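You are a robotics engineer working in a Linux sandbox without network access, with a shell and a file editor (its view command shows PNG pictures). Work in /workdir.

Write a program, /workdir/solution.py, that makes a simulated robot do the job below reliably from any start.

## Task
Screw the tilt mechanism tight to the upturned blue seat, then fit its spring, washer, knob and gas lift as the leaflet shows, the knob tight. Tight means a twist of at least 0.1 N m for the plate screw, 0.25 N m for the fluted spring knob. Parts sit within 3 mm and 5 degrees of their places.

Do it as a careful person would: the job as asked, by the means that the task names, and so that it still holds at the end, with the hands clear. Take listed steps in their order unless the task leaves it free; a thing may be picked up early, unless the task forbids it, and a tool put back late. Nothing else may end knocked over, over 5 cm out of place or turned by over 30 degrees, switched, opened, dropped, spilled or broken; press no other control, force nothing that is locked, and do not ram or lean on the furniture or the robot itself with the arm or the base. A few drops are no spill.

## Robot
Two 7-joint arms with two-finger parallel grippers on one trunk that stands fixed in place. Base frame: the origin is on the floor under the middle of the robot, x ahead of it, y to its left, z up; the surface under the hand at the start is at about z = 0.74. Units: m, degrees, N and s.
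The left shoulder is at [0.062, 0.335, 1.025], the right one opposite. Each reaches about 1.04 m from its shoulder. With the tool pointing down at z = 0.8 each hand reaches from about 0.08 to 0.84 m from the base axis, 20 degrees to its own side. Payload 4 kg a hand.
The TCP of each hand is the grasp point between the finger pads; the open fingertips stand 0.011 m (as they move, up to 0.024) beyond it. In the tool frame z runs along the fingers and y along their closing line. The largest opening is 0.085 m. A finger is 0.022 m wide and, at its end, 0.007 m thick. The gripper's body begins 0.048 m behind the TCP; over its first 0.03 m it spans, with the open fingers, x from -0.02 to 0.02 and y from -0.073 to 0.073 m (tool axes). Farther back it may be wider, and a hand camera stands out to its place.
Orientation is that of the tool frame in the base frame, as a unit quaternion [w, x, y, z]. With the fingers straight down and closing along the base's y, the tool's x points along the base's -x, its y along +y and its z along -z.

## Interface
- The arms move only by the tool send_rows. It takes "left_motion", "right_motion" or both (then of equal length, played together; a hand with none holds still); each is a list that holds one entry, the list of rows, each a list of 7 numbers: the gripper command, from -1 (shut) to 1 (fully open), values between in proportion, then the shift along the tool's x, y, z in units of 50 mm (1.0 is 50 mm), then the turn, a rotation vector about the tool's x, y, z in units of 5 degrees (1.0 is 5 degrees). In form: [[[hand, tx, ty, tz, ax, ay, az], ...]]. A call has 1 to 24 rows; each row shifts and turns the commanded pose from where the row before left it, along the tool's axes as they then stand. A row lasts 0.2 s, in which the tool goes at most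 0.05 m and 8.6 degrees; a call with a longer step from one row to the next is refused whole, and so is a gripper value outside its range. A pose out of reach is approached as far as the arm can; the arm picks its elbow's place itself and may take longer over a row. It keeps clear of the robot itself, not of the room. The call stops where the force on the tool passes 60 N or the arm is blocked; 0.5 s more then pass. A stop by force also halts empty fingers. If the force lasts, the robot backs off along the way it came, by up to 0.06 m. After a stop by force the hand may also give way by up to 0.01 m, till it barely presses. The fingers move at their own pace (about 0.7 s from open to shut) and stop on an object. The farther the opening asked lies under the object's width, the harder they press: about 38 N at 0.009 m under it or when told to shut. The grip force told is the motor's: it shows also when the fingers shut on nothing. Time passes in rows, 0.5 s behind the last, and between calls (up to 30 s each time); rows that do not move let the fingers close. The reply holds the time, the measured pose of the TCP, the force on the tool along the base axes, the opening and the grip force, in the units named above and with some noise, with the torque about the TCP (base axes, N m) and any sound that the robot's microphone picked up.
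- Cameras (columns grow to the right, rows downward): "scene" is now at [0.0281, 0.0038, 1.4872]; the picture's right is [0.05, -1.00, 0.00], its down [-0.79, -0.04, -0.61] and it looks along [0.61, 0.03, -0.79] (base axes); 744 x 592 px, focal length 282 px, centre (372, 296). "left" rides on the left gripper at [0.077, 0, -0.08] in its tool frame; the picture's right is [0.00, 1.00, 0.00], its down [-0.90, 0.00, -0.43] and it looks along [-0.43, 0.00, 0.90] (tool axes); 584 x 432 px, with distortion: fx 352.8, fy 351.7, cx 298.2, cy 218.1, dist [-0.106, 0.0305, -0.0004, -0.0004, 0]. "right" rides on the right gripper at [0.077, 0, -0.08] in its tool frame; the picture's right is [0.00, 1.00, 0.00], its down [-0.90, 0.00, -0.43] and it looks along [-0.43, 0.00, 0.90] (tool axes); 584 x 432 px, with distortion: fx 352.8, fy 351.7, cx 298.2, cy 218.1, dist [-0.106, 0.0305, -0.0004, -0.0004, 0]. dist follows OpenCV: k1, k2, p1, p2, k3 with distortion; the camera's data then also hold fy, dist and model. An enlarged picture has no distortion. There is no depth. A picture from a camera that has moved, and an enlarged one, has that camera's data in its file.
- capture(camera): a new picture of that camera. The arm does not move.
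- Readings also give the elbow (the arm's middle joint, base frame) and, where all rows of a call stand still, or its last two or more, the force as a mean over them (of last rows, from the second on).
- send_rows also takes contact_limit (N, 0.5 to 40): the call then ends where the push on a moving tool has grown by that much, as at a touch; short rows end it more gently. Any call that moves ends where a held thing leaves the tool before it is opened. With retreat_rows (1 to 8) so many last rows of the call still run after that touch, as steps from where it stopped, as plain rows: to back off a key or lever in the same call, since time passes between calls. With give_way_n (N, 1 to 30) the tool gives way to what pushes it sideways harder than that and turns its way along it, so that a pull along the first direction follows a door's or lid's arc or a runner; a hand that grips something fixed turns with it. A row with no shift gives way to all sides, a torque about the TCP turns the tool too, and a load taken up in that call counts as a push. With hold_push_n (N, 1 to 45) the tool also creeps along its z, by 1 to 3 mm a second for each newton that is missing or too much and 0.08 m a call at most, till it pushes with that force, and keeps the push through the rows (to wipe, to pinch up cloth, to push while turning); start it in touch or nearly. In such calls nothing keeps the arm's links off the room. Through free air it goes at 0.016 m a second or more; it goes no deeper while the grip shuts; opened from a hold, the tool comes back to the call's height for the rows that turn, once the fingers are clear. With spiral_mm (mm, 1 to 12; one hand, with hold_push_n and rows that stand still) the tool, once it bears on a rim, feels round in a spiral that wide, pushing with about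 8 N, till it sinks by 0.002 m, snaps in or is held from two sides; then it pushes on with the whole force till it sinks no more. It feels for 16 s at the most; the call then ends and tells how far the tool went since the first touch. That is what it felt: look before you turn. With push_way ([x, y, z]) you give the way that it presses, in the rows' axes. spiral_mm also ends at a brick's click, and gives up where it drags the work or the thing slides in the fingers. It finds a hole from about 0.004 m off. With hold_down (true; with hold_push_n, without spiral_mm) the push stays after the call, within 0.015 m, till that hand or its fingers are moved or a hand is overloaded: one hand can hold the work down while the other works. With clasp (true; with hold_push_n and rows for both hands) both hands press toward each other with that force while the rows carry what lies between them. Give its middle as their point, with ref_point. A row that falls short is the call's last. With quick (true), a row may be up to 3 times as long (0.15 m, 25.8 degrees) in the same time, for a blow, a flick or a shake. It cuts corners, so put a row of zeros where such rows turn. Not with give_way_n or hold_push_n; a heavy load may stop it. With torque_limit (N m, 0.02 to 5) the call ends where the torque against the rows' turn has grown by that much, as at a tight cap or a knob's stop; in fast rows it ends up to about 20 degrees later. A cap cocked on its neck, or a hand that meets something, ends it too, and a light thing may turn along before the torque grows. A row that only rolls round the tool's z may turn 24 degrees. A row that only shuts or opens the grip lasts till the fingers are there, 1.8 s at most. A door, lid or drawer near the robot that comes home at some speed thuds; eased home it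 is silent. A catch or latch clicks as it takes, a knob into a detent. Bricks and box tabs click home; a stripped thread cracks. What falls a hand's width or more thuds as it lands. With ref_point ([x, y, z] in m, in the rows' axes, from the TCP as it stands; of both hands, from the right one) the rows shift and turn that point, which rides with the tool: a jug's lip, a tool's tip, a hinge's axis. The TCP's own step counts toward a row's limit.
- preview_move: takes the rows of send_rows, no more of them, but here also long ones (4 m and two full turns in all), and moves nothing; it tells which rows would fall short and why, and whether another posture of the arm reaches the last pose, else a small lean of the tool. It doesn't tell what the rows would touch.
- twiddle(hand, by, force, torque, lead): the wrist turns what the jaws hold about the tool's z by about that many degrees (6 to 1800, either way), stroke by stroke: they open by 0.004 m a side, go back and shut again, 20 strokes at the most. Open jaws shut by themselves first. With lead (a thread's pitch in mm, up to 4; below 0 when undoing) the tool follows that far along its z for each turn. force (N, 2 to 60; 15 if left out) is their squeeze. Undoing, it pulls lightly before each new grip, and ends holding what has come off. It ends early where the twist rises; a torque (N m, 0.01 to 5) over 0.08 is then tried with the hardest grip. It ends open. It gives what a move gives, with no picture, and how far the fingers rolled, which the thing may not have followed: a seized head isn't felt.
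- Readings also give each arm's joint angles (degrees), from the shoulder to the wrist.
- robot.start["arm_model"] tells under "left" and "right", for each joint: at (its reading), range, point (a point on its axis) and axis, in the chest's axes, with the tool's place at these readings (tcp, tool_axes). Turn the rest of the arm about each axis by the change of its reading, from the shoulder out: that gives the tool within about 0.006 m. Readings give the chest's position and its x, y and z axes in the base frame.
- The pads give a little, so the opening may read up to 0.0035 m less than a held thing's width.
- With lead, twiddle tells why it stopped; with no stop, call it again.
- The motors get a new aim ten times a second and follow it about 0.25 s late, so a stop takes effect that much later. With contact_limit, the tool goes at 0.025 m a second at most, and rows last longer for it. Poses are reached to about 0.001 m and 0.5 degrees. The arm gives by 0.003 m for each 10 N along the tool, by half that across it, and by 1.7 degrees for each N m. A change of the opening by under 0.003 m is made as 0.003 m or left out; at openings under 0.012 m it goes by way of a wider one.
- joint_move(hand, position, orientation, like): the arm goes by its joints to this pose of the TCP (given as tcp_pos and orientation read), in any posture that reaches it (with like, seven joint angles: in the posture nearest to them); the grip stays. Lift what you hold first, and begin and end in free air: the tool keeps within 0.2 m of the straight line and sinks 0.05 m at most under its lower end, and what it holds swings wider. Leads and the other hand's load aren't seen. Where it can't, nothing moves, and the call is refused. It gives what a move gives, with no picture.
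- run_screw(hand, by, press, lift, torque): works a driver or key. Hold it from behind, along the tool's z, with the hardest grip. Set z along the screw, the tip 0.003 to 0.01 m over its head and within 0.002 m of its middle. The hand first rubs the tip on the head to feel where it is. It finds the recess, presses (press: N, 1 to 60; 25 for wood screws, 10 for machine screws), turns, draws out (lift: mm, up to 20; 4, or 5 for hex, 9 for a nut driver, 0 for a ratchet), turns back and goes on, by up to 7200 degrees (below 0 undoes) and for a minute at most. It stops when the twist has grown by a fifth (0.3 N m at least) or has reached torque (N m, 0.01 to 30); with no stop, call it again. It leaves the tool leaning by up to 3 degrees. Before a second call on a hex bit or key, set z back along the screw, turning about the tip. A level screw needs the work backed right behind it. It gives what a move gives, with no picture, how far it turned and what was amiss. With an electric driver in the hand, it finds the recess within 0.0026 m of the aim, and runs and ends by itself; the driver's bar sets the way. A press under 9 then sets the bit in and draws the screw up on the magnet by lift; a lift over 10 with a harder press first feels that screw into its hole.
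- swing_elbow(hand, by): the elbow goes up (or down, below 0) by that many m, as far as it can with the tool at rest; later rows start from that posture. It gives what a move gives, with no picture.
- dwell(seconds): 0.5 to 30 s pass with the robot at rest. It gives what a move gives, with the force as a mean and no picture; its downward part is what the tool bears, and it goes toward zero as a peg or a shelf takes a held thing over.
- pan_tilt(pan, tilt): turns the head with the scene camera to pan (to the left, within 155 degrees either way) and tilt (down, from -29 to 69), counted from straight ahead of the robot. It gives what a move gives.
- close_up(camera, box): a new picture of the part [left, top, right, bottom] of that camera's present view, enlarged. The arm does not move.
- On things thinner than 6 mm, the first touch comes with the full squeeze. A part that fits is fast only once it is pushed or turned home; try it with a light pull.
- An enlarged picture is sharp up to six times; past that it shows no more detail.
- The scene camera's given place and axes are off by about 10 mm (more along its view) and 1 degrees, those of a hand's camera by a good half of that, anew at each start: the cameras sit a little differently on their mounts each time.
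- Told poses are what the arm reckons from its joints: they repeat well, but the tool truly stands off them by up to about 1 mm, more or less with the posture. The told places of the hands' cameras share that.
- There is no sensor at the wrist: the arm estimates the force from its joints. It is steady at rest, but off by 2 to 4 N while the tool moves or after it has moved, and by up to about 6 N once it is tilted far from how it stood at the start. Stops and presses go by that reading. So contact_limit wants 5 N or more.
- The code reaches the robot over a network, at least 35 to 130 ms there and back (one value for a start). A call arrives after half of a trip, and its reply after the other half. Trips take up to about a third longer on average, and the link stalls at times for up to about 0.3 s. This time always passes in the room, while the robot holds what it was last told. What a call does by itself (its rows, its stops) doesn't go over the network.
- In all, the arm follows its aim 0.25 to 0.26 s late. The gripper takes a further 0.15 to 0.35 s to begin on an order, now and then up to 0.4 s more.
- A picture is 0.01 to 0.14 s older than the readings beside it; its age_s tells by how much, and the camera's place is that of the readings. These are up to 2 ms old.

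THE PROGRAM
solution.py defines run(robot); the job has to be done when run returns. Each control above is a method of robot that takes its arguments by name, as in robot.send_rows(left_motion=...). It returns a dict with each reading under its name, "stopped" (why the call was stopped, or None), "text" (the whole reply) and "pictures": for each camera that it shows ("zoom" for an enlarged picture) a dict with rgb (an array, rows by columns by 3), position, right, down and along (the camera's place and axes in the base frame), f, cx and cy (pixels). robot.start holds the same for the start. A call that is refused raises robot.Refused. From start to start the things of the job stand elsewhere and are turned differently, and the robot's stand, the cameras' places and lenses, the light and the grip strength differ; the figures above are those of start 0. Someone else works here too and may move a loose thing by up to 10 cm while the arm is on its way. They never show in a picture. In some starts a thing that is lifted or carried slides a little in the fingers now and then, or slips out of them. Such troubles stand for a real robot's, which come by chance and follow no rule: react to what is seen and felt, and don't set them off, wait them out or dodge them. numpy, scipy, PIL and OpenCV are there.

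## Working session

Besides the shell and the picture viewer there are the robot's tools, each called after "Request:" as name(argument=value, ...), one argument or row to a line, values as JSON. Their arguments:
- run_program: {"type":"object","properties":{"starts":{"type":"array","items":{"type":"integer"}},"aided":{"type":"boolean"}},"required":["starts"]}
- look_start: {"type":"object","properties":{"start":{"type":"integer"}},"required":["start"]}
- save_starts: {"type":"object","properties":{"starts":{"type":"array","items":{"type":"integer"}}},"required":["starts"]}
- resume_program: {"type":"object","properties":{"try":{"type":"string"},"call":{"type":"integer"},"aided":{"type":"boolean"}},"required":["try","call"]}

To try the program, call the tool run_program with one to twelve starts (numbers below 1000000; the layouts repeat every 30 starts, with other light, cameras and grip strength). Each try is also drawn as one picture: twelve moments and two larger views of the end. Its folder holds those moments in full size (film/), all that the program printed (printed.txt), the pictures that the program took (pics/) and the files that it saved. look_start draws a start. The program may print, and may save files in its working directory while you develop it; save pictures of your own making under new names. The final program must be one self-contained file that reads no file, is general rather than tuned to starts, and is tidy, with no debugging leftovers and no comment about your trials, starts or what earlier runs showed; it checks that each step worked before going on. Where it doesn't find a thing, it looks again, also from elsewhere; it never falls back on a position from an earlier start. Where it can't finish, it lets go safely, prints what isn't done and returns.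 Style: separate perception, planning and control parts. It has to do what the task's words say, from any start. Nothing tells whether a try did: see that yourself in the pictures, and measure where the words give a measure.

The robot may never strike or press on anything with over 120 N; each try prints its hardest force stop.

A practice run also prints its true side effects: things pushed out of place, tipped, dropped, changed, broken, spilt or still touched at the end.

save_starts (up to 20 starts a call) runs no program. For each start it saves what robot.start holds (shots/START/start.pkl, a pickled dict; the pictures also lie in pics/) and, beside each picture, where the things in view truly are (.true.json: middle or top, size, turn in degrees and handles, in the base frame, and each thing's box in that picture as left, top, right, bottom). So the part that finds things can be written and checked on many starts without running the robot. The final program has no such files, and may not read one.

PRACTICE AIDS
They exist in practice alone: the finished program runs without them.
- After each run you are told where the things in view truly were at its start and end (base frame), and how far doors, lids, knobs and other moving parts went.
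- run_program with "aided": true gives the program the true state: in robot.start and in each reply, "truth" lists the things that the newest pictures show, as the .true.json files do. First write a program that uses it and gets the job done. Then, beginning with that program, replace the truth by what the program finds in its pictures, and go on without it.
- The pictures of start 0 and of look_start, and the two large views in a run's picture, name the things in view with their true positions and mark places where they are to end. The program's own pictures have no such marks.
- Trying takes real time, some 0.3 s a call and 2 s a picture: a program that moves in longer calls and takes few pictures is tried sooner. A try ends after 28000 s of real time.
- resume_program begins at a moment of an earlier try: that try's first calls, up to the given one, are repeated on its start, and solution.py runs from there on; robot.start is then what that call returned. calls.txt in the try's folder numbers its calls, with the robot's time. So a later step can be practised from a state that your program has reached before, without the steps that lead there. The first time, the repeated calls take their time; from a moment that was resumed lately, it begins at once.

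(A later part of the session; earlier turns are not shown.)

View /workdir/pics/all.png

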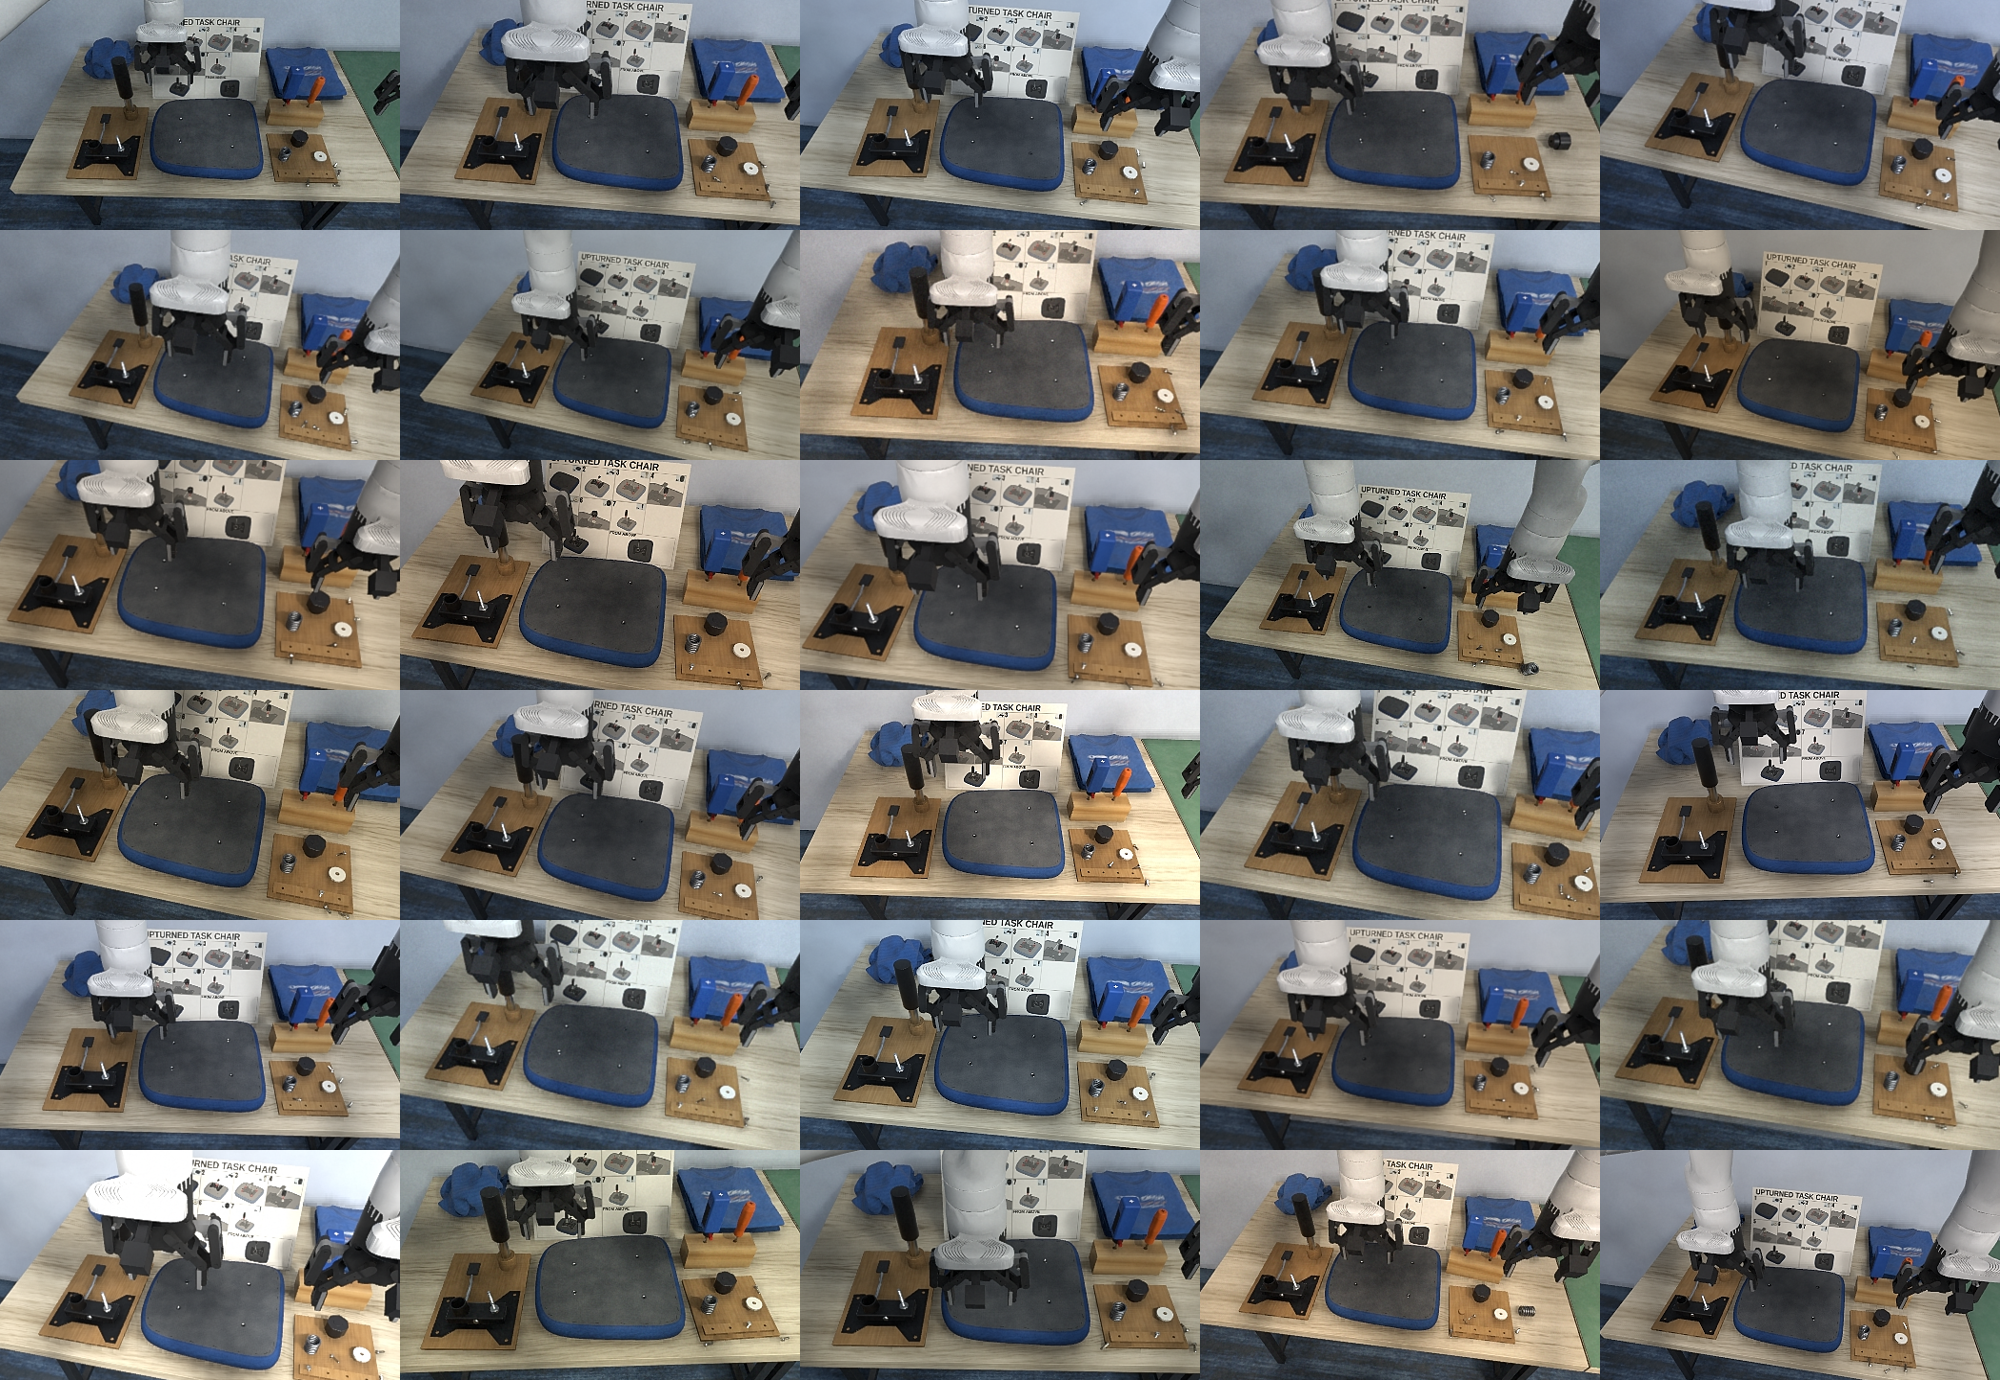

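```bash
cd /workdir; cat > tab.py <<'E'
import json,pickle,numpy as np
def things(s):
    out=[]
    for c in ('scene','left','right'):
        t=json.load(open(f'shots/{s}/pics/000_{c}.true.json'))['things']
        for o in t:
            o.pop('box',None)
            if o not in out: out.append(o)
    return out
if __name__=='__main__':
  for s in range(30):
    T=things(s)
    g=lambda n:[o for o in T if o['name']==n]
    b=g('knob board')[0]
    def f(o,rel=None): 
        c=np.array(o['centre'])
        if rel is not None: c=c-np.array(rel['centre'])*[1,1,0]
        return '(%d,%d,%d|%d,%d)'%(*np.round(c*1000),o['yaw'],o['tilt'])
    line=f'{s:2d} seat'+f(g('blue task seat')[0])+' mech'+f(g('small tilt mechanism')[0])+' lift'+''.join(f(o) for o in g('short gas lift'))+' kb'+f(b)+' ed'+''.join(f(o) for o in g('electric cross screwdriver'))
    print(line)
    print('     sp',*[f(o,b) for o in g('tilt spring')],'w',*[f(o,b) for o in g('spring washer')],'k',*[f(o,b) for o in g('fluted spring knob')],'scr',*[f(o,b) for o in g('plate screw')], [o['now'] for o in T if 'way' in o['name']])
  print(set(o['name'] for s in range(30) for o in things(s)))
E
python3 tab.py
```

```text
 0 seat(648,-37,767|-90,0) mech(608,296,798|-90,0) lift(753,243,871|-90,0) kb(578,-361,753|-90,0) ed(758,-324,899|-92,0)
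     sp (-10,60,770|-90,0) w (-10,-60,762|-90,0) k (55,0,771|-90,0) scr (-105,-2,750|166,114) (-63,-114,744|64,82) (-29,-114,744|-102,81) (-109,-93,744|-148,81) [0.005]
 1 seat(648,-37,767|-90,0) mech(608,296,798|-90,0) lift(753,243,871|-90,0) kb(578,-361,753|-90,0) ed(756,-319,899|-90,0)
     sp (-10,60,770|-90,0) w (-10,-60,762|-90,0) k (55,0,771|-90,0) scr (-65,-98,753|-129,81) (19,-106,749|-122,110) (-112,-104,744|-152,81) (-50,36,753|-64,81) [0.005]
 2 seat(648,34,767|-90,0) mech(612,370,798|-84,0) lift(761,332,871|-84,0) kb(578,-291,753|-90,0) ed(756,-248,899|-90,0)
     sp (-10,60,770|-90,0) w (-10,-60,762|-90,0) k (55,0,771|-90,0) scr (37,-116,744|74,82) (-116,79,744|44,82) (-75,-65,761|75,0) (83,-108,744|112,81) [0.005]
 3 seat(648,34,767|-90,0) mech(608,367,798|-90,0) lift(753,314,871|-90,0) kb(578,-291,753|-90,0) ed(756,-248,899|-90,0)
     sp (-10,60,770|-90,0) w (-10,-60,762|-90,0) k (73,-155,766|3,90) scr (-112,57,744|-51,82) (-35,-13,753|-165,81) (-75,-22,761|-90,0) (-105,-76,749|-119,54) []
 4 seat(648,105,767|-90,0) mech(608,438,798|-90,0) lift(753,385,871|-90,0) kb(578,-220,753|-90,0) ed(756,-178,899|-90,0)
     sp (-10,60,770|-90,0) w (-10,-60,762|-90,0) k (55,0,771|-90,0) scr (-107,-7,748|130,106) (-75,-21,761|-177,0) (58,-87,753|-144,81) (-75,-66,761|-90,0) [0.005]
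 5 seat(648,105,767|-90,0) mech(608,438,798|-90,0) lift(753,385,871|-90,0) kb(578,-220,753|-90,0) ed(756,-178,899|-90,0)
     sp (-10,60,770|-90,0) w (-10,-60,762|-90,0) k (55,0,771|-90,0) scr (-53,-7,753|-172,81) (-72,-108,749|-77,108) (-47,30,753|91,81) (28,-93,753|-139,81) [0.005]
 6 seat(648,105,767|-90,0) mech(608,438,798|-90,0) lift(753,385,871|-90,0) kb(578,-220,753|-90,0) ed(756,-178,899|-90,0)
     sp (-10,60,770|-90,0) w (-10,-60,762|-90,0) k (55,0,771|-90,0) scr (-111,69,744|45,81) (-111,4,748|144,58) (112,-87,744|7,82) (74,-68,753|18,81) [0.005]Traceback (most recent call last):
  File "/workdir/tab.py", line 14, in <module>
    b=g('knob board')[0]
      ~~~~~~~~~~~~~~~^^^
IndexError: list index out of range
```

```bash
cd /workdir; sed -i "s/b=g('knob board')\[0\]/b=(g('knob board') or [dict(centre=list(np.array(g('blue task seat')[0]['centre'])+[-0.07,-0.3245,0]),yaw=999,tilt=0)])[0]/" tab.py; python3 tab.py | tail -47
```

```text
 7 seat(648,-37,767|-90,0) mech(608,296,798|-90,0) lift(753,243,871|-90,0) kb(578,-362,767|999,0) ed
     sp (-10,60,770|-90,0) w (-10,-60,762|-90,0) k (55,1,771|-90,0) scr (-107,-60,749|-159,110) (-56,-89,753|-18,81) (-48,-41,753|-3,81) (79,-96,753|-117,77) []
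 8 seat(648,34,767|-90,0) mech(608,367,798|-90,0) lift(753,314,871|-90,0) kb(578,-291,753|-90,0) ed(756,-248,899|-90,0)
     sp (-10,60,770|-90,0) w (-10,-60,762|-90,0) k (55,0,771|-90,0) scr (76,-78,753|-143,81) (-75,22,761|-90,0) (-107,-100,749|-149,54) (-112,69,744|172,81) []
 9 seat(683,140,767|-90,0) mech(643,473,798|-90,0) lift(788,420,871|-90,0) kb(613,-185,753|-90,0) ed(803,-132,899|-94,0)
     sp (-10,60,770|-90,0) w (-10,-60,762|-90,0) k (55,0,771|-90,0) scr (15,-111,748|-116,59) (-125,12,744|123,82) (61,-95,753|-138,81) (-95,-96,752|-53,76) [0.005]
10 seat(648,105,767|-90,0) mech(608,442,798|-91,0) lift(752,385,871|-91,0) kb(578,-220,753|-90,0) ed(759,-180,899|-89,0)
     sp (-10,60,770|-90,0) w (-10,-60,762|-90,0) k (55,0,771|-90,0) scr (-105,63,749|155,54) (-54,-31,753|169,81) (93,-88,753|-24,79) (39,-105,749|-86,54) [0.005]
11 seat(683,140,767|-90,0) mech(640,477,798|-88,0) lift(786,430,871|-88,0) kb(613,-184,753|-86,0) ed(790,-154,899|-91,0)
     sp (-14,59,770|-86,0) w (-6,-60,762|-86,0) k (55,4,771|-86,0) scr (-79,61,761|-86,0) (-58,-120,744|43,82) (-107,-101,744|-141,81) (-101,-53,749|-131,54) []
12 seat(648,105,767|-90,0) mech(605,447,798|-93,0) lift(747,386,871|-93,0) kb(578,-220,753|-90,0) ed(757,-183,899|-92,0)
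     sp (-10,60,770|-90,0) w (-10,-60,762|-90,0) k (55,0,771|-90,0) scr (-75,66,761|-90,0) (-106,-41,749|-135,108) (-84,-118,744|130,82) (-106,86,749|137,54) [0.005]
13 seat(648,105,767|-90,0) mech(621,444,798|-87,0) lift(769,399,871|-87,0) kb(579,-215,753|-88,0) ed(754,-182,899|-88,0)
     sp (-107,-106,765|142,20) w (-8,-60,762|-88,0) k (55,2,771|-88,0) scr (-99,20,753|-146,81) (-106,42,749|-165,108) (-48,-26,753|-129,81) (-52,35,753|75,81) [0.005]
14 seat(683,69,767|-90,0) mech(643,402,798|-90,0) lift(788,349,871|-90,0) kb(613,-256,767|999,0) ed
     sp (-10,60,770|-90,0) w (-10,-60,762|-90,0) k (55,1,771|-90,0) scr (-33,8,753|-25,81) (-113,21,744|162,82) (86,-113,744|-92,82) (-54,-113,744|-31,82) []
15 seat(648,175,767|-90,0) mech(614,514,798|-89,0) lift(759,462,871|-89,0) kb(578,-149,753|-90,0) ed(756,-107,899|-90,0)
     sp (-10,60,770|-90,0) w (-10,-60,762|-90,0) k (55,0,771|-90,0) scr (63,-74,753|176,81) (-109,-79,744|156,82) (-75,-22,761|-90,0) (-104,-42,749|-118,54) [0.005]
16 seat(648,105,767|-90,0) mech(608,438,798|-90,0) lift(753,385,871|-90,0) kb(578,-220,753|-90,0) ed(756,-178,899|-90,0)
     sp (-10,60,770|-90,0) w (-10,-60,762|-90,0) k (55,0,771|-90,0) scr (-111,29,744|155,82) (-29,5,753|138,81) (-116,-13,744|-67,81) (53,-114,744|30,81) [0.005]
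17 seat(648,-37,767|-90,0) mech(608,296,798|-90,0) lift(753,243,871|-90,0) kb(578,-361,753|-90,0) ed(755,-325,899|-89,0)
     sp (-10,60,770|-90,0) w (-10,-60,762|-90,0) k (55,0,771|-90,0) scr (-99,-109,744|-80,81) (-53,-84,753|32,82) (28,-108,749|-113,54) (-42,-10,753|-106,81) [0.005]
18 seat(648,34,767|-90,0) mech(608,367,798|-90,0) lift(753,314,871|-90,0) kb(578,-291,753|-90,0) ed(764,-241,899|-95,0)
     sp (-10,60,770|-90,0) w (-10,-60,762|-90,0) k (55,0,771|-90,0) scr (-121,-26,744|-104,81) (-52,-31,753|-168,81) (39,-80,753|-102,81) (-31,-10,753|-118,81) []
19 seat(683,-72,767|-90,0) mech(638,269,798|-92,0) lift(781,212,871|-92,0) kb(613,-396,767|999,0) ed
     sp (-10,60,770|-90,0) w (-10,-60,762|-90,0) k (55,-1,771|-90,0) scr (-123,-2,744|-13,82) (-51,-29,753|-172,81) (-105,-81,749|157,112) (51,-79,753|-2,81) []
20 seat(648,-37,767|-90,0) mech(608,296,798|-90,0) lift(753,243,871|-90,0) kb(578,-362,767|999,0) ed
     sp (-10,60,770|-90,0) w (-10,-60,762|-90,0) k (55,1,771|-90,0) scr (-53,41,753|107,81) (24,-112,752|-99,180) (67,-90,753|-47,81) (-64,-112,752|-4,180) []
21 seat(648,105,767|-90,0) mech(608,438,798|-90,0) lift(753,385,871|-90,0) kb(578,-220,753|-90,0) ed(756,-178,899|-90,0)
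     sp (-10,60,770|-90,0) w (-10,-60,762|-90,0) k (55,0,771|-90,0) scr (-75,66,761|-90,0) (63,-121,744|-29,82) (-43,10,753|-177,81) (-81,-109,744|-130,81) [0.005]
22 seat(648,34,767|-90,0) mech(608,367,798|-90,0) lift(753,314,871|-90,0) kb(578,-291,753|-90,0) ed(756,-248,899|-90,0)
     sp (-10,60,770|-90,0) w (-10,-60,762|-90,0) k (55,0,771|-90,0) scr (-75,66,761|-90,0) (-36,-9,753|132,81) (69,-114,744|25,81) (-75,-66,761|-90,0) [0.005]
23 seat(718,105,767|-90,0) mech(677,445,798|-92,0) lift(820,386,871|-92,0) kb(648,-220,753|-90,0) ed
     sp (-10,60,770|-90,0) w (-10,-60,762|-90,0) k (55,0,771|-90,0) scr (-52,2,753|146,81) (-105,-10,744|143,81) (91,-118,744|-64,82) (10,-108,749|-108,108) []
24 seat(718,105,767|-90,0) mech(679,438,798|-90,0) lift(824,385,871|-90,0) kb(648,-220,753|-90,0) ed(827,-178,899|-90,0)
     sp (-10,60,770|-90,0) w (-10,-60,762|-90,0) k (55,0,771|-90,0) scr (-31,-124,744|-37,82) (-95,-34,753|-141,81) (-110,-63,744|-178,82) (78,-62,753|65,81) []
25 seat(648,105,767|-90,0) mech(608,438,798|-90,0) lift(753,385,871|-90,0) kb(578,-220,767|999,0) ed
     sp (-10,60,770|-90,0) w (-10,-60,762|-90,0) k (55,0,771|-90,0) scr (21,-115,744|-129,81) (-30,1,753|169,81) (-59,-107,744|-62,81) (-77,68,761|0,15) []
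26 seat(683,-72,767|-90,0) mech(639,266,798|-92,0) lift(782,207,871|-92,0) kb(614,-389,753|-88,0) ed(792,-354,899|-90,0)
     sp (-13,60,770|-88,0) w (-8,-60,762|-88,0) k (55,2,771|-88,0) scr (-113,78,744|-163,82) (46,-91,753|-108,81) (-74,-25,761|-88,0) (-104,-114,744|-132,81) [0.005]
27 seat(648,-37,767|-90,0) mech(608,296,798|-90,0) lift(753,243,871|-90,0) kb(578,-361,753|-90,0) ed(756,-319,899|-90,0)
     sp (-10,60,770|-90,0) w (-10,-60,762|-90,0) k (55,0,771|-90,0) scr (-96,-116,744|-90,82) (-41,-106,749|-125,108) (-75,-22,761|-90,0) (-99,104,749|93,54) [0.005]
28 seat(648,105,767|-90,0) mech(608,438,798|-90,0) lift(753,385,871|-90,0) kb(578,-220,753|-90,0) ed(767,-164,899|-98,0)
     sp (18,-147,757|-175,90) w (-10,-60,762|-90,0) k (55,0,771|-90,0) scr (-97,95,752|-179,76) (-57,-112,752|-117,180) (-49,48,753|-95,81) (-28,28,753|-175,81) [0.005]
29 seat(648,105,767|-90,0) mech(608,438,798|-90,0) lift(753,385,871|-90,0) kb(577,-213,753|-88,0) ed(756,-178,899|-90,0)
     sp (-12,59,770|-88,0) w (-8,-60,762|-88,0) k (55,1,771|-88,0) scr (-105,-69,749|-159,111) (-105,40,750|-156,114) (54,-83,753|-49,81) (-121,-15,744|12,81) [0.005]
{'plate screw', 'short gas lift', 'small tilt mechanism', 'way bar (green end pushed in: it drives in; red: o', 'electric cross screwdriver shaft', 'tool block', 'electric cross screwdriver', 'fluted spring knob', 'tilt spring', 'mechanism board', 'knob board', 'cross screwdriver', 'blue task seat', 'spring washer'}
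```

```bash
mkdir -p /workdir/dev && cd /workdir && cat > dev/base.py <<'E'
import numpy as np, cv2, time, pickle
from scipy.spatial.transform import Rotation as Rot

def quat2R(q): return Rot.from_quat([q[1],q[2],q[3],q[0]]).as_matrix()
def R2quat(R):
    q=Rot.from_matrix(R).as_quat(); return [float(q[3]),float(q[0]),float(q[1]),float(q[2])]
def Rz(d): return Rot.from_euler('z',d,degrees=True).as_matrix()
def Ry(d): return Rot.from_euler('y',d,degrees=True).as_matrix()
def Rx(d): return Rot.from_euler('x',d,degrees=True).as_matrix()
DOWN=np.diag([-1.,1,-1])
def down(yaw=0,pitch=0): return Rz(yaw)@DOWN@Ry(pitch)
class Bot:
    def __init__(s,robot):
        s.r=robot; s.last=robot.start; s.grip={h:float(np.clip(robot.start[h+'_opening']/0.0425-1,-1,1)) for h in('left','right')}; s.n=0
    def pose(s,h): return np.array(s.last[h+'_tcp_pos']),quat2R(s.last[h+'_orientation'])
    def call(s,name,**k):
        o=getattr(s.r,name)(**k)
        if 'left_tcp_pos' in o: s.last=o
        return o
    def rows(s,h,p,R,step=0.045,ang=8.0,n=None):
        p0,R0=s.pose(h); p=np.array(p,float); R=R0 if R is None else R
        rv=Rot.from_matrix(R0.T@R).as_rotvec()
        n=n or max(1,int(np.ceil(max(np.linalg.norm(p-p0)/step,np.degrees(np.linalg.norm(rv))/ang))))
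        out=[]
        for i in range(n):
            Ri=R0@Rot.from_rotvec(rv*i/n).as_matrix()
            out.append([s.grip[h],*(Ri.T@(p-p0)/n/0.05),*(np.degrees(rv)/n/5)])
        return [[float(x) for x in r] for r in out]
    def move(s,h,p,R=None,step=0.045,ang=8.0,**k):
        rows=s.rows(h,p,R,step,ang)
        for i in range(0,len(rows),24):
            o=s.call('send_rows',**{h+'_motion':[rows[i:i+24]]},**k)
            if o['stopped']: print('STOP',o['stopped']); break
        return o
    def open(s,h,w,**k):
        s.grip[h]=float(np.clip(w/0.0425-1,-1,1))
        return s.call('send_rows',**{h+'_motion':[[[s.grip[h],0,0,0,0,0,0]]]},**k)
    def show(s,h,tag=''):
        o=s.last; p,R=s.pose(h)
        print(tag,h,'t',o['time_s'],'p',np.round(p,4),'z',np.round(R[:,2],3),'y',np.round(R[:,1],3),'F',o[h+'_contact_force'],'T',o[h+'_wrist_torque'],'op',o[h+'_opening'],'gf',o[h+'_gripper_force'],'J',o[h+'_joint angles'],'stop',o.get('stopped'))
def truth(o,name): return [t for t in o['truth'] if t['name']==name]
E
cat > dev/e1.py <<'E'
def run(robot):
    b=Bot(robot)
    print([m for m in dir(robot) if not m.startswith('_')])
    print(robot.start.keys())
    o=b.move('left',[0.45,0.45,1.12],down()); print(o['text']); print(o.keys(),o['pictures'].keys())
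    o=b.move('right',[0.42,-0.5,1.12],down()); b.show('right')
    o=b.call('capture',camera='scene'); print(o['text']); print(o.keys(),o['pictures'].keys())
    o=b.call('close_up',camera='scene',box=[320,150,460,255]); print(o['text']); print({k:(v if k!='rgb' else v.shape) for k,v in o['pictures']['zoom'].items()})
    # look at leaflet with the left hand
    o=b.move('left',[0.58,-0.04,1.03],down(0,40)); b.show('left')
    o=b.call('capture',camera='left')
    o=b.call('close_up',camera='left',box=[100,0,484,284]); print({k:(v if k!='rgb' else v.shape) for k,v in o['pictures']['zoom'].items()})
E
cat dev/base.py dev/e1.py > solution.py
```

```text
(no output)
```

Request:
run_program(
  starts=[0],
  aided=true,
)

```text
start 0: the program ran to its end; ended at 9 s after 7 calls; force stops 0; side effects: none; picture: runs/004_start0/film.png
truly, at the start (base frame, m): blue task seat middle [0.648, -0.037, 0.767], turned -90.0 degrees; small tilt mechanism middle [0.608, 0.296, 0.798], turned -90.0 degrees; tilt spring middle [0.568, -0.301, 0.77], turned -90.0 degrees; spring washer middle [0.568, -0.421, 0.762], turned -90.0 degrees; short gas lift middle [0.753, 0.243, 0.871], turned -90.0 degrees; plate screw middle [0.473, -0.363, 0.75], turned 166.0 degrees; plate screw middle [0.515, -0.475, 0.744], turned 64.0 degrees; plate screw middle [0.549, -0.475, 0.744], turned -102.0 degrees; plate screw middle [0.469, -0.454, 0.744], turned -148.0 degrees; fluted spring knob middle [0.633, -0.361, 0.771], turned -90.0 degrees; knob board middle [0.578, -0.361, 0.753], turned -90.0 degrees; cross screwdriver middle [0.756, -0.41, 0.841], turned -92.0 degrees; electric cross screwdriver middle [0.758, -0.324, 0.899], turned -92.0 degrees; way bar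 (green end pushed in: it drives in; red: o middle [0.754, -0.324, 0.848], slid to 0.005 (shut -0.005, open 0.005); mechanism board middle [0.638, 0.298, 0.764], turned -90.0 degrees; electric cross screwdriver shaft middle [0.759, -0.324, 0.795], turned to -0.1 degrees (shut 0.0, open 360.0)
truly, at the end (base frame, m): blue task seat middle [0.648, -0.037, 0.767], turned -90.0 degrees; small tilt mechanism middle [0.608, 0.296, 0.798], turned -90.0 degrees; tilt spring middle [0.568, -0.301, 0.77], turned -90.0 degrees; spring washer middle [0.568, -0.421, 0.762], turned -90.0 degrees; short gas lift middle [0.753, 0.243, 0.871], turned -90.0 degrees; plate screw middle [0.473, -0.363, 0.75], turned 166.0 degrees; plate screw middle [0.515, -0.475, 0.744], turned 64.0 degrees; plate screw middle [0.549, -0.475, 0.744], turned -102.0 degrees; plate screw middle [0.469, -0.454, 0.744], turned -148.0 degrees; fluted spring knob middle [0.633, -0.361, 0.771], turned -90.0 degrees; mechanism board middle [0.638, 0.298, 0.764], turned -90.0 degrees; knob board middle [0.578, -0.361, 0.753], turned -90.0 degrees; cross screwdriver middle [0.756, -0.41, 0.841], turned -92.0 degrees; electric cross screwdriver middle [0.758, -0.324, 0.899], turned -92.0 degrees
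truly, parts that move: way bar (green end pushed in: it drives in; red: o slides from -5 (shut) to 5 (open) mm: 5 at the start, 5 to 5 on the way, 5 at the end; electric cross screwdriver shaft turns from 0 (shut) to 360 (open) degrees: -0.1 at the start, -0.1 to -0.1 on the way, -0.1 at the end
t_gripper_force', 'right_joint angles', 'right_elbow', 'chest position', 'chest axes', 'head pan, tilt', 'truth', 'pictures', 'arm_model'])
time_s: 3.5
left_tcp_pos: [0.4504, 0.4494, 1.1194]
left_orientation: [0.0, 0.001, 1.0, 0.001]
left_contact_force: [0.3, -2.2, 1.4]
left_wrist_torque: [0.32, 0.0, -0.01]
left_opening: 0.0851
left_gripper_force: 0.1
left_joint angles: [-59.5, 24.7, -67.8, 76.7, 22.9, 93.2, 175.2]
left_elbow: [0.1388, 0.482, 1.4088]
right_tcp_pos: [0.464, -0.4502, 1.077]
right_orientation: [0.001, 0.0, 1.0, 0.0]
right_contact_force: [-0.3, 0.2, -1.2]
right_wrist_torque: [-0.18, 0.05, 0.12]
right_opening: 0.0851
right_gripper_force: 0.0
right_joint angles: [26.7, 22.2, 64.4, 84.6, -20.0, 85.6, -142.5]
right_elbow: [0.211, -0.264, 1.412]
left joints allow a turn about the tool's z of: [30.0, -360.0]
chest position: [-0.0, 0.0, 1.0248]
chest axes: [[1.0, 0.0, 0.0], [0.0, 1.0, 0.0], [0.0, 0.0, 1.0]]
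head pan, tilt: [2.6, 52.1]
dict_keys(['stopped', 'text', 'time_s', 'left_tcp_pos', 'left_orientation', 'left_contact_force', 'left_wrist_torque', 'left_opening', 'left_gripper_force', 'left_joint angles', 'left_elbow', 'right_tcp_pos', 'right_orientation', 'right_contact_force', 'right_wrist_torque', 'right_opening', 'right_gripper_force', 'right_joint angles', 'right_elbow', "left joints allow a turn about the tool's z of", 'chest position', 'chest axes', 'head pan, tilt', 'truth', 'pictures']) dict_keys([])
 right t 4.4 p [ 0.4196 -0.4996  1.12  ] z [ 0.006  0.002 -1.   ] y [-0.002  1.     0.002] F [1.7, 0.6, -0.6] T [-0.36, 0.34, 0.06] op 0.0851 gf 0.1 J [21.9, 17.2, 66.3, 81.7, -15.9, 91.0, -136.9] stop None
taken
dict_keys(['stopped', 'text', 'taken', 'truth', 'pictures']) dict_keys(['scene'])
5.31 times; it has an f, cx and cy of its own
{'position': array([0.0281, 0.0038, 1.4872]), 'right': array([ 0.0461, -0.9989,  0.    ]), 'down': array([-0.7886, -0.0363, -0.6138]), 'along': array([ 0.6131,  0.0283, -0.7895]), 'f': 1497.3, 'cx': 276.3, 'cy': 792.9, 'age_s': 0.051, 'rgb': (592, 744, 3)}
 left t 9.2 p [0.5258 0.1632 1.0683] z [-0.388 -0.007 -0.922] y [ 0.     1.    -0.008] F [0.4, -2.4, 0.1] T [0.32, -0.01, -0.24] op 0.0851 gf 0.1 J [10.1, 45.7, -16.8, 39.6, 2.7, 116.8, 156.6] stop None
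{'position': array([0.4866, 0.1634, 1.1713]), 'right': array([ 2.0e-04,  1.0e+00, -7.3e-03]), 'down': array([0.9989, 0.    , 0.0459]), 'along': array([ 0.0459, -0.0073, -0.9989]), 'f': 502.6, 'cx': 301.4, 'cy': 335.7, 'age_s': 0.035, 'rgb': (436, 584, 3)}
```

```bash
cd /workdir; ls -R runs/004_start0 | head -40; head -c 1200 runs/004_start0/printed.txt; cat runs/004_start0/calls.txt | cut -c1-300
```

```text
runs/004_start0:
calls.txt
film
film.png
pics
printed.txt
solution.py

runs/004_start0/film:
00_0s.png
01_0s.png
02_0s.png
03_5s.png
04_5s.png
05_5s.png
06_5s.png
07_5s.png
08_5s.png
09_9s.png
10_9s.png
11_9s.png

runs/004_start0/pics:
000_left.json
000_left.png
000_right.json
000_right.png
000_scene.json
000_scene.png
003_scene.json
003_scene.png
004_zoom.json
004_zoom.png
006_left.json
006_left.png
007_zoom.json
007_zoom.png
['Refused', 'start']
dict_keys(['stopped', 'text', 'time_s', 'left_tcp_pos', 'left_orientation', 'left_contact_force', 'left_wrist_torque', 'left_opening', 'left_gripper_force', 'left_joint angles', 'left_elbow', 'right_tcp_pos', 'right_orientation', 'right_contact_force', 'right_wrist_torque', 'right_opening', 'right_gripper_force', 'right_joint angles', 'right_elbow', 'chest position', 'chest axes', 'head pan, tilt', 'truth', 'pictures', 'arm_model'])
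time_s: 3.5
left_tcp_pos: [0.4504, 0.4494, 1.1194]
left_orientation: [0.0, 0.001, 1.0, 0.001]
left_contact_force: [0.3, -2.2, 1.4]
left_wrist_torque: [0.32, 0.0, -0.01]
left_opening: 0.0851
left_gripper_force: 0.1
left_joint angles: [-59.5, 24.7, -67.8, 76.7, 22.9, 93.2, 175.2]
left_elbow: [0.1388, 0.482, 1.4088]
right_tcp_pos: [0.464, -0.4502, 1.077]
right_orientation: [0.001, 0.0, 1.0, 0.0]
right_contact_force: [-0.3, 0.2, -1.2]
right_wrist_torque: [-0.18, 0.05, 0.12]
right_opening: 0.0851
right_gripper_force: 0.0
right_joint angles: [26.7, 22.2, 64.4, 84.6, -20.0, 85.6, -142.5]
right_elbow: [0.211, -0.264, 1.412]
left joints allow a turn about the tool's z of: [30.0, -360.0]
chest position: [-0.0, 0.0, 1.0248]
chest axes: [[1.0, 1 3.5 s send_rows
2 4.4 s send_rows
3 4.5 s capture
4 4.6 s close_up
5 9.2 s send_rows
6 9.3 s capture
7 9.4 s close_up
```

View /workdir/runs/004_start0/pics/004_zoom.png

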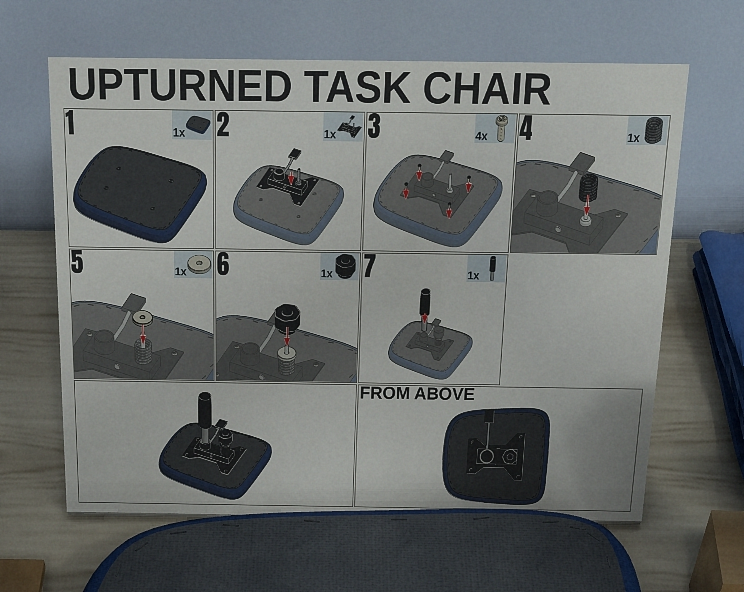

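View /workdir/runs/004_start0/film.png

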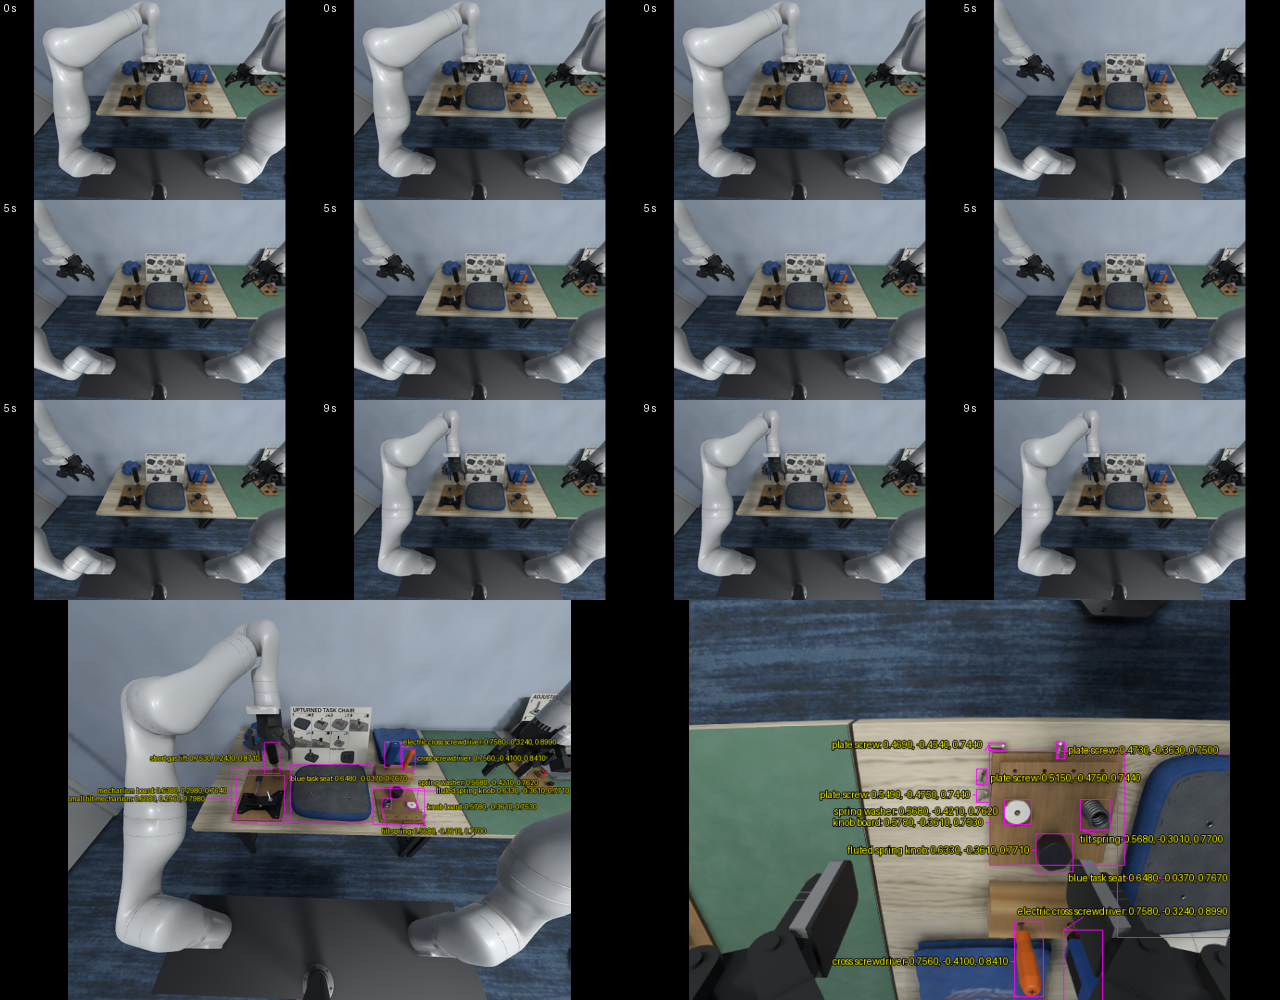

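```bash
cd /workdir && cat >> dev/base.py <<'E'
def proj(pic,P):
    P=np.atleast_2d(np.array(P,float))-pic['position']
    x=P@pic['right']/(P@pic['along']); y=P@pic['down']/(P@pic['along'])
    if 'dist' in pic:
        k1,k2,p1,p2,k3=pic['dist']; r2=x*x+y*y; d=1+k1*r2+k2*r2*r2
        x,y=x*d+2*p1*x*y+p2*(r2+2*x*x),y*d+p1*(r2+2*y*y)+2*p2*x*y
    return np.c_[pic['cx']+pic['f']*x,pic['cy']+pic.get('fy',pic['f'])*y]
def campic(b,cam):
    if cam=='scene': return b.r.start['pictures']['scene']
    p,R=b.pose(cam); s=b.r.start['pictures'][cam]
    p0=np.array(b.r.start[cam+'_tcp_pos']); R0=quat2R(b.r.start[cam+'_orientation']); M=R@R0.T
    d=dict(s); d['position']=p+M@(s['position']-p0)
    for k in('right','down','along'): d[k]=M@s[k]
    return d
def zoom(b,cam,P,half):
    pic=campic(b,cam); u,v=proj(pic,P)[0]; dist=np.linalg.norm(np.array(P)-pic['position'])
    H,W=pic['rgb'].shape[:2]
    hw=min(max(half*pic['f']/dist,20),W/2); hh=hw*H/W
    u=np.clip(u,hw,W-hw); v=np.clip(v,hh,H-hh)
    return b.call('close_up',camera=cam,box=[int(u-hw),int(v-hh),int(u+hw),int(v+hh)])['pictures']['zoom']
def aim(P,dist,yaw,pitch,off=0.0):
    """tool pose so the camera looks at P"""
    R=down(yaw,pitch); al=R@np.array([-0.43,0,0.903]); c=np.array(P)-al*dist+R@np.array([-0.903,0,-0.43])*off
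    return c-R@np.array([0.077,0,-0.08]),R
E
cat > dev/e1.py <<'E'
def run(robot):
    b=Bot(robot)
    o=b.move('left',[0.45,0.40,1.12],down())
    zoom(b,'scene',[0.92,-0.09,0.77],0.08)
    zoom(b,'scene',[0.608,0.296,0.78],0.17)
    zoom(b,'scene',[0.753,0.243,0.87],0.17)
    zoom(b,'scene',[0.758,-0.36,0.85],0.17)
    zoom(b,'scene',[0.578,-0.36,0.76],0.17)
    zoom(b,'scene',[0.648,-0.037,0.79],0.22)
    def view(h,P,dist,yaw,pitch,halfs,off=0):
        p,R=aim(P,dist,yaw,pitch,off); o=b.move(h,p,R); b.show(h); print(np.round(p,3))
        for hf in halfs: zoom(b,h,P,hf)
    view('left',[0.57,0.296,0.78],0.3,0,0,[0.16,0.09])
    view('left',[0.57,0.296,0.79],0.25,0,-35,[0.14,0.07])
    view('left',[0.753,0.243,0.87],0.42,0,-45,[0.18])
    zoom(b,'left',[0.753,0.243,0.78],0.06)
    o=b.move('left',[0.45,0.40,1.12],down())
    view('right',[0.55,-0.38,0.76],0.3,0,0,[0.16])
    view('right',[0.568,-0.36,0.76],0.24,0,-35,[0.11])
    zoom(b,'right',[0.568,-0.301,0.77],0.04)
    zoom(b,'right',[0.568,-0.421,0.76],0.04)
    zoom(b,'right',[0.633,-0.361,0.77],0.05)
    view('right',[0.758,-0.36,0.86],0.36,0,-45,[0.16])
    zoom(b,'right',[0.758,-0.324,0.83],0.07)
    view('right',[0.49,-0.46,0.745],0.2,0,0,[0.07])
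    zoom(b,'right',[0.515,-0.475,0.744],0.03)
    zoom(b,'right',[0.473,-0.363,0.75],0.03)
E
cat dev/base.py dev/e1.py > solution.py
cat > dev/sheet.py <<'E'
import sys,glob
from PIL import Image, ImageDraw
def sheet(files,out,cols=3,w=584):
    ims=[Image.open(f).convert('RGB') for f in files]
    ims=[im.resize((w,int(im.height*w/im.width)),Image.LANCZOS) if im.width!=w else im for im in ims]
    h=max(i.height for i in ims); rows=(len(ims)+cols-1)//cols
    W=Image.new('RGB',(cols*w,rows*h))
    for k,(im,f) in enumerate(zip(ims,files)):
        ImageDraw.Draw(im).text((4,4),f.split('/')[-1] if len(set(x.rsplit('/',1)[0] for x in files))==1 else f[-40:],fill=(255,255,0))
        W.paste(im,((k%cols)*w,(k//cols)*h))
    W.save(out)
if __name__=='__main__':
    sheet(sys.argv[3:],'/workdir/pics/s.png',int(sys.argv[1]),int(sys.argv[2]))
E
```

```text
(no output)
```

Request:
run_program(
  starts=[0],
  aided=true,
)

```text
start 0: the program ran to its end; ended at 27 s after 31 calls; force stops 0; side effects: none; picture: runs/005_start0/film.png
truly, at the start (base frame, m): blue task seat middle [0.648, -0.037, 0.767], turned -90.0 degrees; small tilt mechanism middle [0.608, 0.296, 0.798], turned -90.0 degrees; tilt spring middle [0.568, -0.301, 0.77], turned -90.0 degrees; spring washer middle [0.568, -0.421, 0.762], turned -90.0 degrees; short gas lift middle [0.753, 0.243, 0.871], turned -90.0 degrees; plate screw middle [0.473, -0.363, 0.75], turned 166.0 degrees; plate screw middle [0.515, -0.475, 0.744], turned 64.0 degrees; plate screw middle [0.549, -0.475, 0.744], turned -102.0 degrees; plate screw middle [0.469, -0.454, 0.744], turned -148.0 degrees; fluted spring knob middle [0.633, -0.361, 0.771], turned -90.0 degrees; knob board middle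 [0.578, -0.361, 0.753], turned -90.0 degrees; cross screwdriver middle [0.756, -0.41, 0.841], turned -92.0 degrees; electric cross screwdriver middle [0.758, -0.324, 0.899], turned -92.0 degrees; way bar (green end pushed in: it drives in; red: o middle [0.754, -0.324, 0.848], slid to 0.005 (shut -0.005, open 0.005); mechanism board middle [0.638, 0.298, 0.764], turned -90.0 degrees; electric cross screwdriver shaft middle [0.759, -0.324, 0.795], turned to -0.1 degrees (shut 0.0, open 360.0)
truly, at the end (base frame, m): blue task seat middle [0.648, -0.037, 0.767], turned -90.0 degrees; small tilt mechanism middle [0.608, 0.296, 0.798], turned -90.0 degrees; tilt spring middle [0.568, -0.301, 0.77], turned -90.0 degrees; spring washer middle [0.568, -0.421, 0.762], turned -90.0 degrees; short gas lift middle [0.753, 0.243, 0.871], turned -90.0 degrees; plate screw middle [0.473, -0.363, 0.75], turned 166.0 degrees; plate screw middle [0.515, -0.475, 0.744], turned 64.0 degrees; plate screw middle [0.549, -0.475, 0.744], turned -102.0 degrees; plate screw middle [0.469, -0.454, 0.744], turned -148.0 degrees; fluted spring knob middle [0.633, -0.361, 0.771], turned -90.0 degrees; knob board middle [0.578, -0.361, 0.753], turned -90.0 degrees; cross screwdriver middle [0.756, -0.41, 0.841], turned -92.0 degrees; tool block middle [0.757, -0.366, 0.775], turned -92.0 degrees; electric cross screwdriver shaft middle [0.759, -0.324, 0.795], turned to -0.1 degrees (shut 0.0, open 360.0); electric cross screwdriver middle [0.758, -0.324, 0.899], turned -92.0 degrees; mechanism board middle [0.638, 0.298, 0.764], turned -90.0 degrees
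truly, parts that move: way bar (green end pushed in: it drives in; red: o slides from -5 (shut) to 5 (open) mm: 5 at the start, 5 to 5 on the way, 5 at the end; electric cross screwdriver shaft turns from 0 (shut) to 360 (open) degrees: -0.1 at the start, -0.1 to -0.1 on the way, -0.1 at the end
 left t 5.5 p [0.5183 0.2964 0.9716] z [ 0.     0.002 -1.   ] y [0.002 1.    0.002] F [1.0, -1.7, 1.0] T [0.14, 0.08, -0.02] op 0.0851 gf 0.1 J [-26.5, 32.6, -49.3, 88.6, 25.7, 70.8, 153.2] stop None
[0.518 0.296 0.971]
 left t 8.6 p [0.4612 0.2953 0.8919] z [ 0.574 -0.    -0.819] y [-0.005  1.    -0.004] F [-0.5, -1.5, 1.0] T [0.13, -0.07, -0.01] op 0.0851 gf 0.1 J [-16.9, 16.6, -30.6, 141.8, 128.4, 18.0, 44.2] stop None
[0.461 0.296 0.892]
 left t 11.2 p [0.4685 0.2427 1.0072] z [ 0.703  0.001 -0.711] y [0.001 1.    0.003] F [0.8, -0.8, 1.4] T [-0.04, -0.05, 0.0] op 0.0851 gf 0.0 J [-2.8, -1.7, -26.1, 135.5, 76.2, 16.2, 86.9] stop None
[0.468 0.243 1.008]
 right t 17.8 p [ 0.4974 -0.3809  0.9501] z [-0.004 -0.002 -1.   ] y [-0.     1.    -0.002] F [1.1, 0.4, 0.1] T [-0.33, 0.08, 0.21] op 0.0851 gf 0.0 J [31.5, 31.6, 58.7, 97.1, -28.7, 68.1, -145.4] stop None
[ 0.498 -0.38   0.951]
 right t 20.8 p [ 0.4685 -0.3592  0.8578] z [ 0.574  0.001 -0.819] y [-0.004  1.    -0.001] F [0.5, 0.6, 0.4] T [-0.35, 0.05, 0.23] op 0.0851 gf 0.1 J [17.4, 23.4, 32.2, 145.0, -139.0, 27.0, -34.4] stop None
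[ 0.468 -0.36   0.857]
 right t 22.5 p [ 0.5297 -0.3608  0.9784] z [ 0.706 -0.001 -0.708] y [0.002 1.    0.001] F [1.7, -1.0, 0.5] T [-0.44, 0.01, 0.22] op 0.0851 gf 0.1 J [13.2, 7.4, 22.6, 134.1, -124.4, 10.2, -50.9] stop None
[ 0.53  -0.36   0.978]
 right t 26.6 p [ 0.4819 -0.4589  0.8453] z [ 0.002 -0.    -1.   ] y [0.004 1.    0.   ] F [0.7, 0.6, -1.0] T [-0.43, 0.06, 0.08] op 0.0851 gf 0.0 J [8.1, 35.7, 37.7, 105.2, -28.4, 48.8, -136.5] stop None
[ 0.481 -0.46   0.846]
```

```bash
cd /workdir; ls runs/005_start0/pics/*.png | xargs -n1 basename | tr '\n' ' '; F=($(ls runs/005_start0/pics/*zoom.png)); python3 dev/sheet.py 3 660 ${F[@]:0:6}; cp pics/s.png pics/s1.png; python3 dev/sheet.py 3 584 ${F[@]:6:6}; cp pics/s.png pics/s2.png; python3 dev/sheet.py 4 500 ${F[@]:12}; cp pics/s.png pics/s3.png
```

```text
000_left.png 000_right.png 000_scene.png 002_zoom.png 003_zoom.png 004_zoom.png 005_zoom.png 006_zoom.png 007_zoom.png 010_zoom.png 011_zoom.png 013_zoom.png 014_zoom.png 017_zoom.png 018_zoom.png 022_zoom.png 024_zoom.png 025_zoom.png 026_zoom.png 027_zoom.png 030_zoom.png 031_zoom.png 033_zoom.png 034_zoom.png 035_zoom.png 
```

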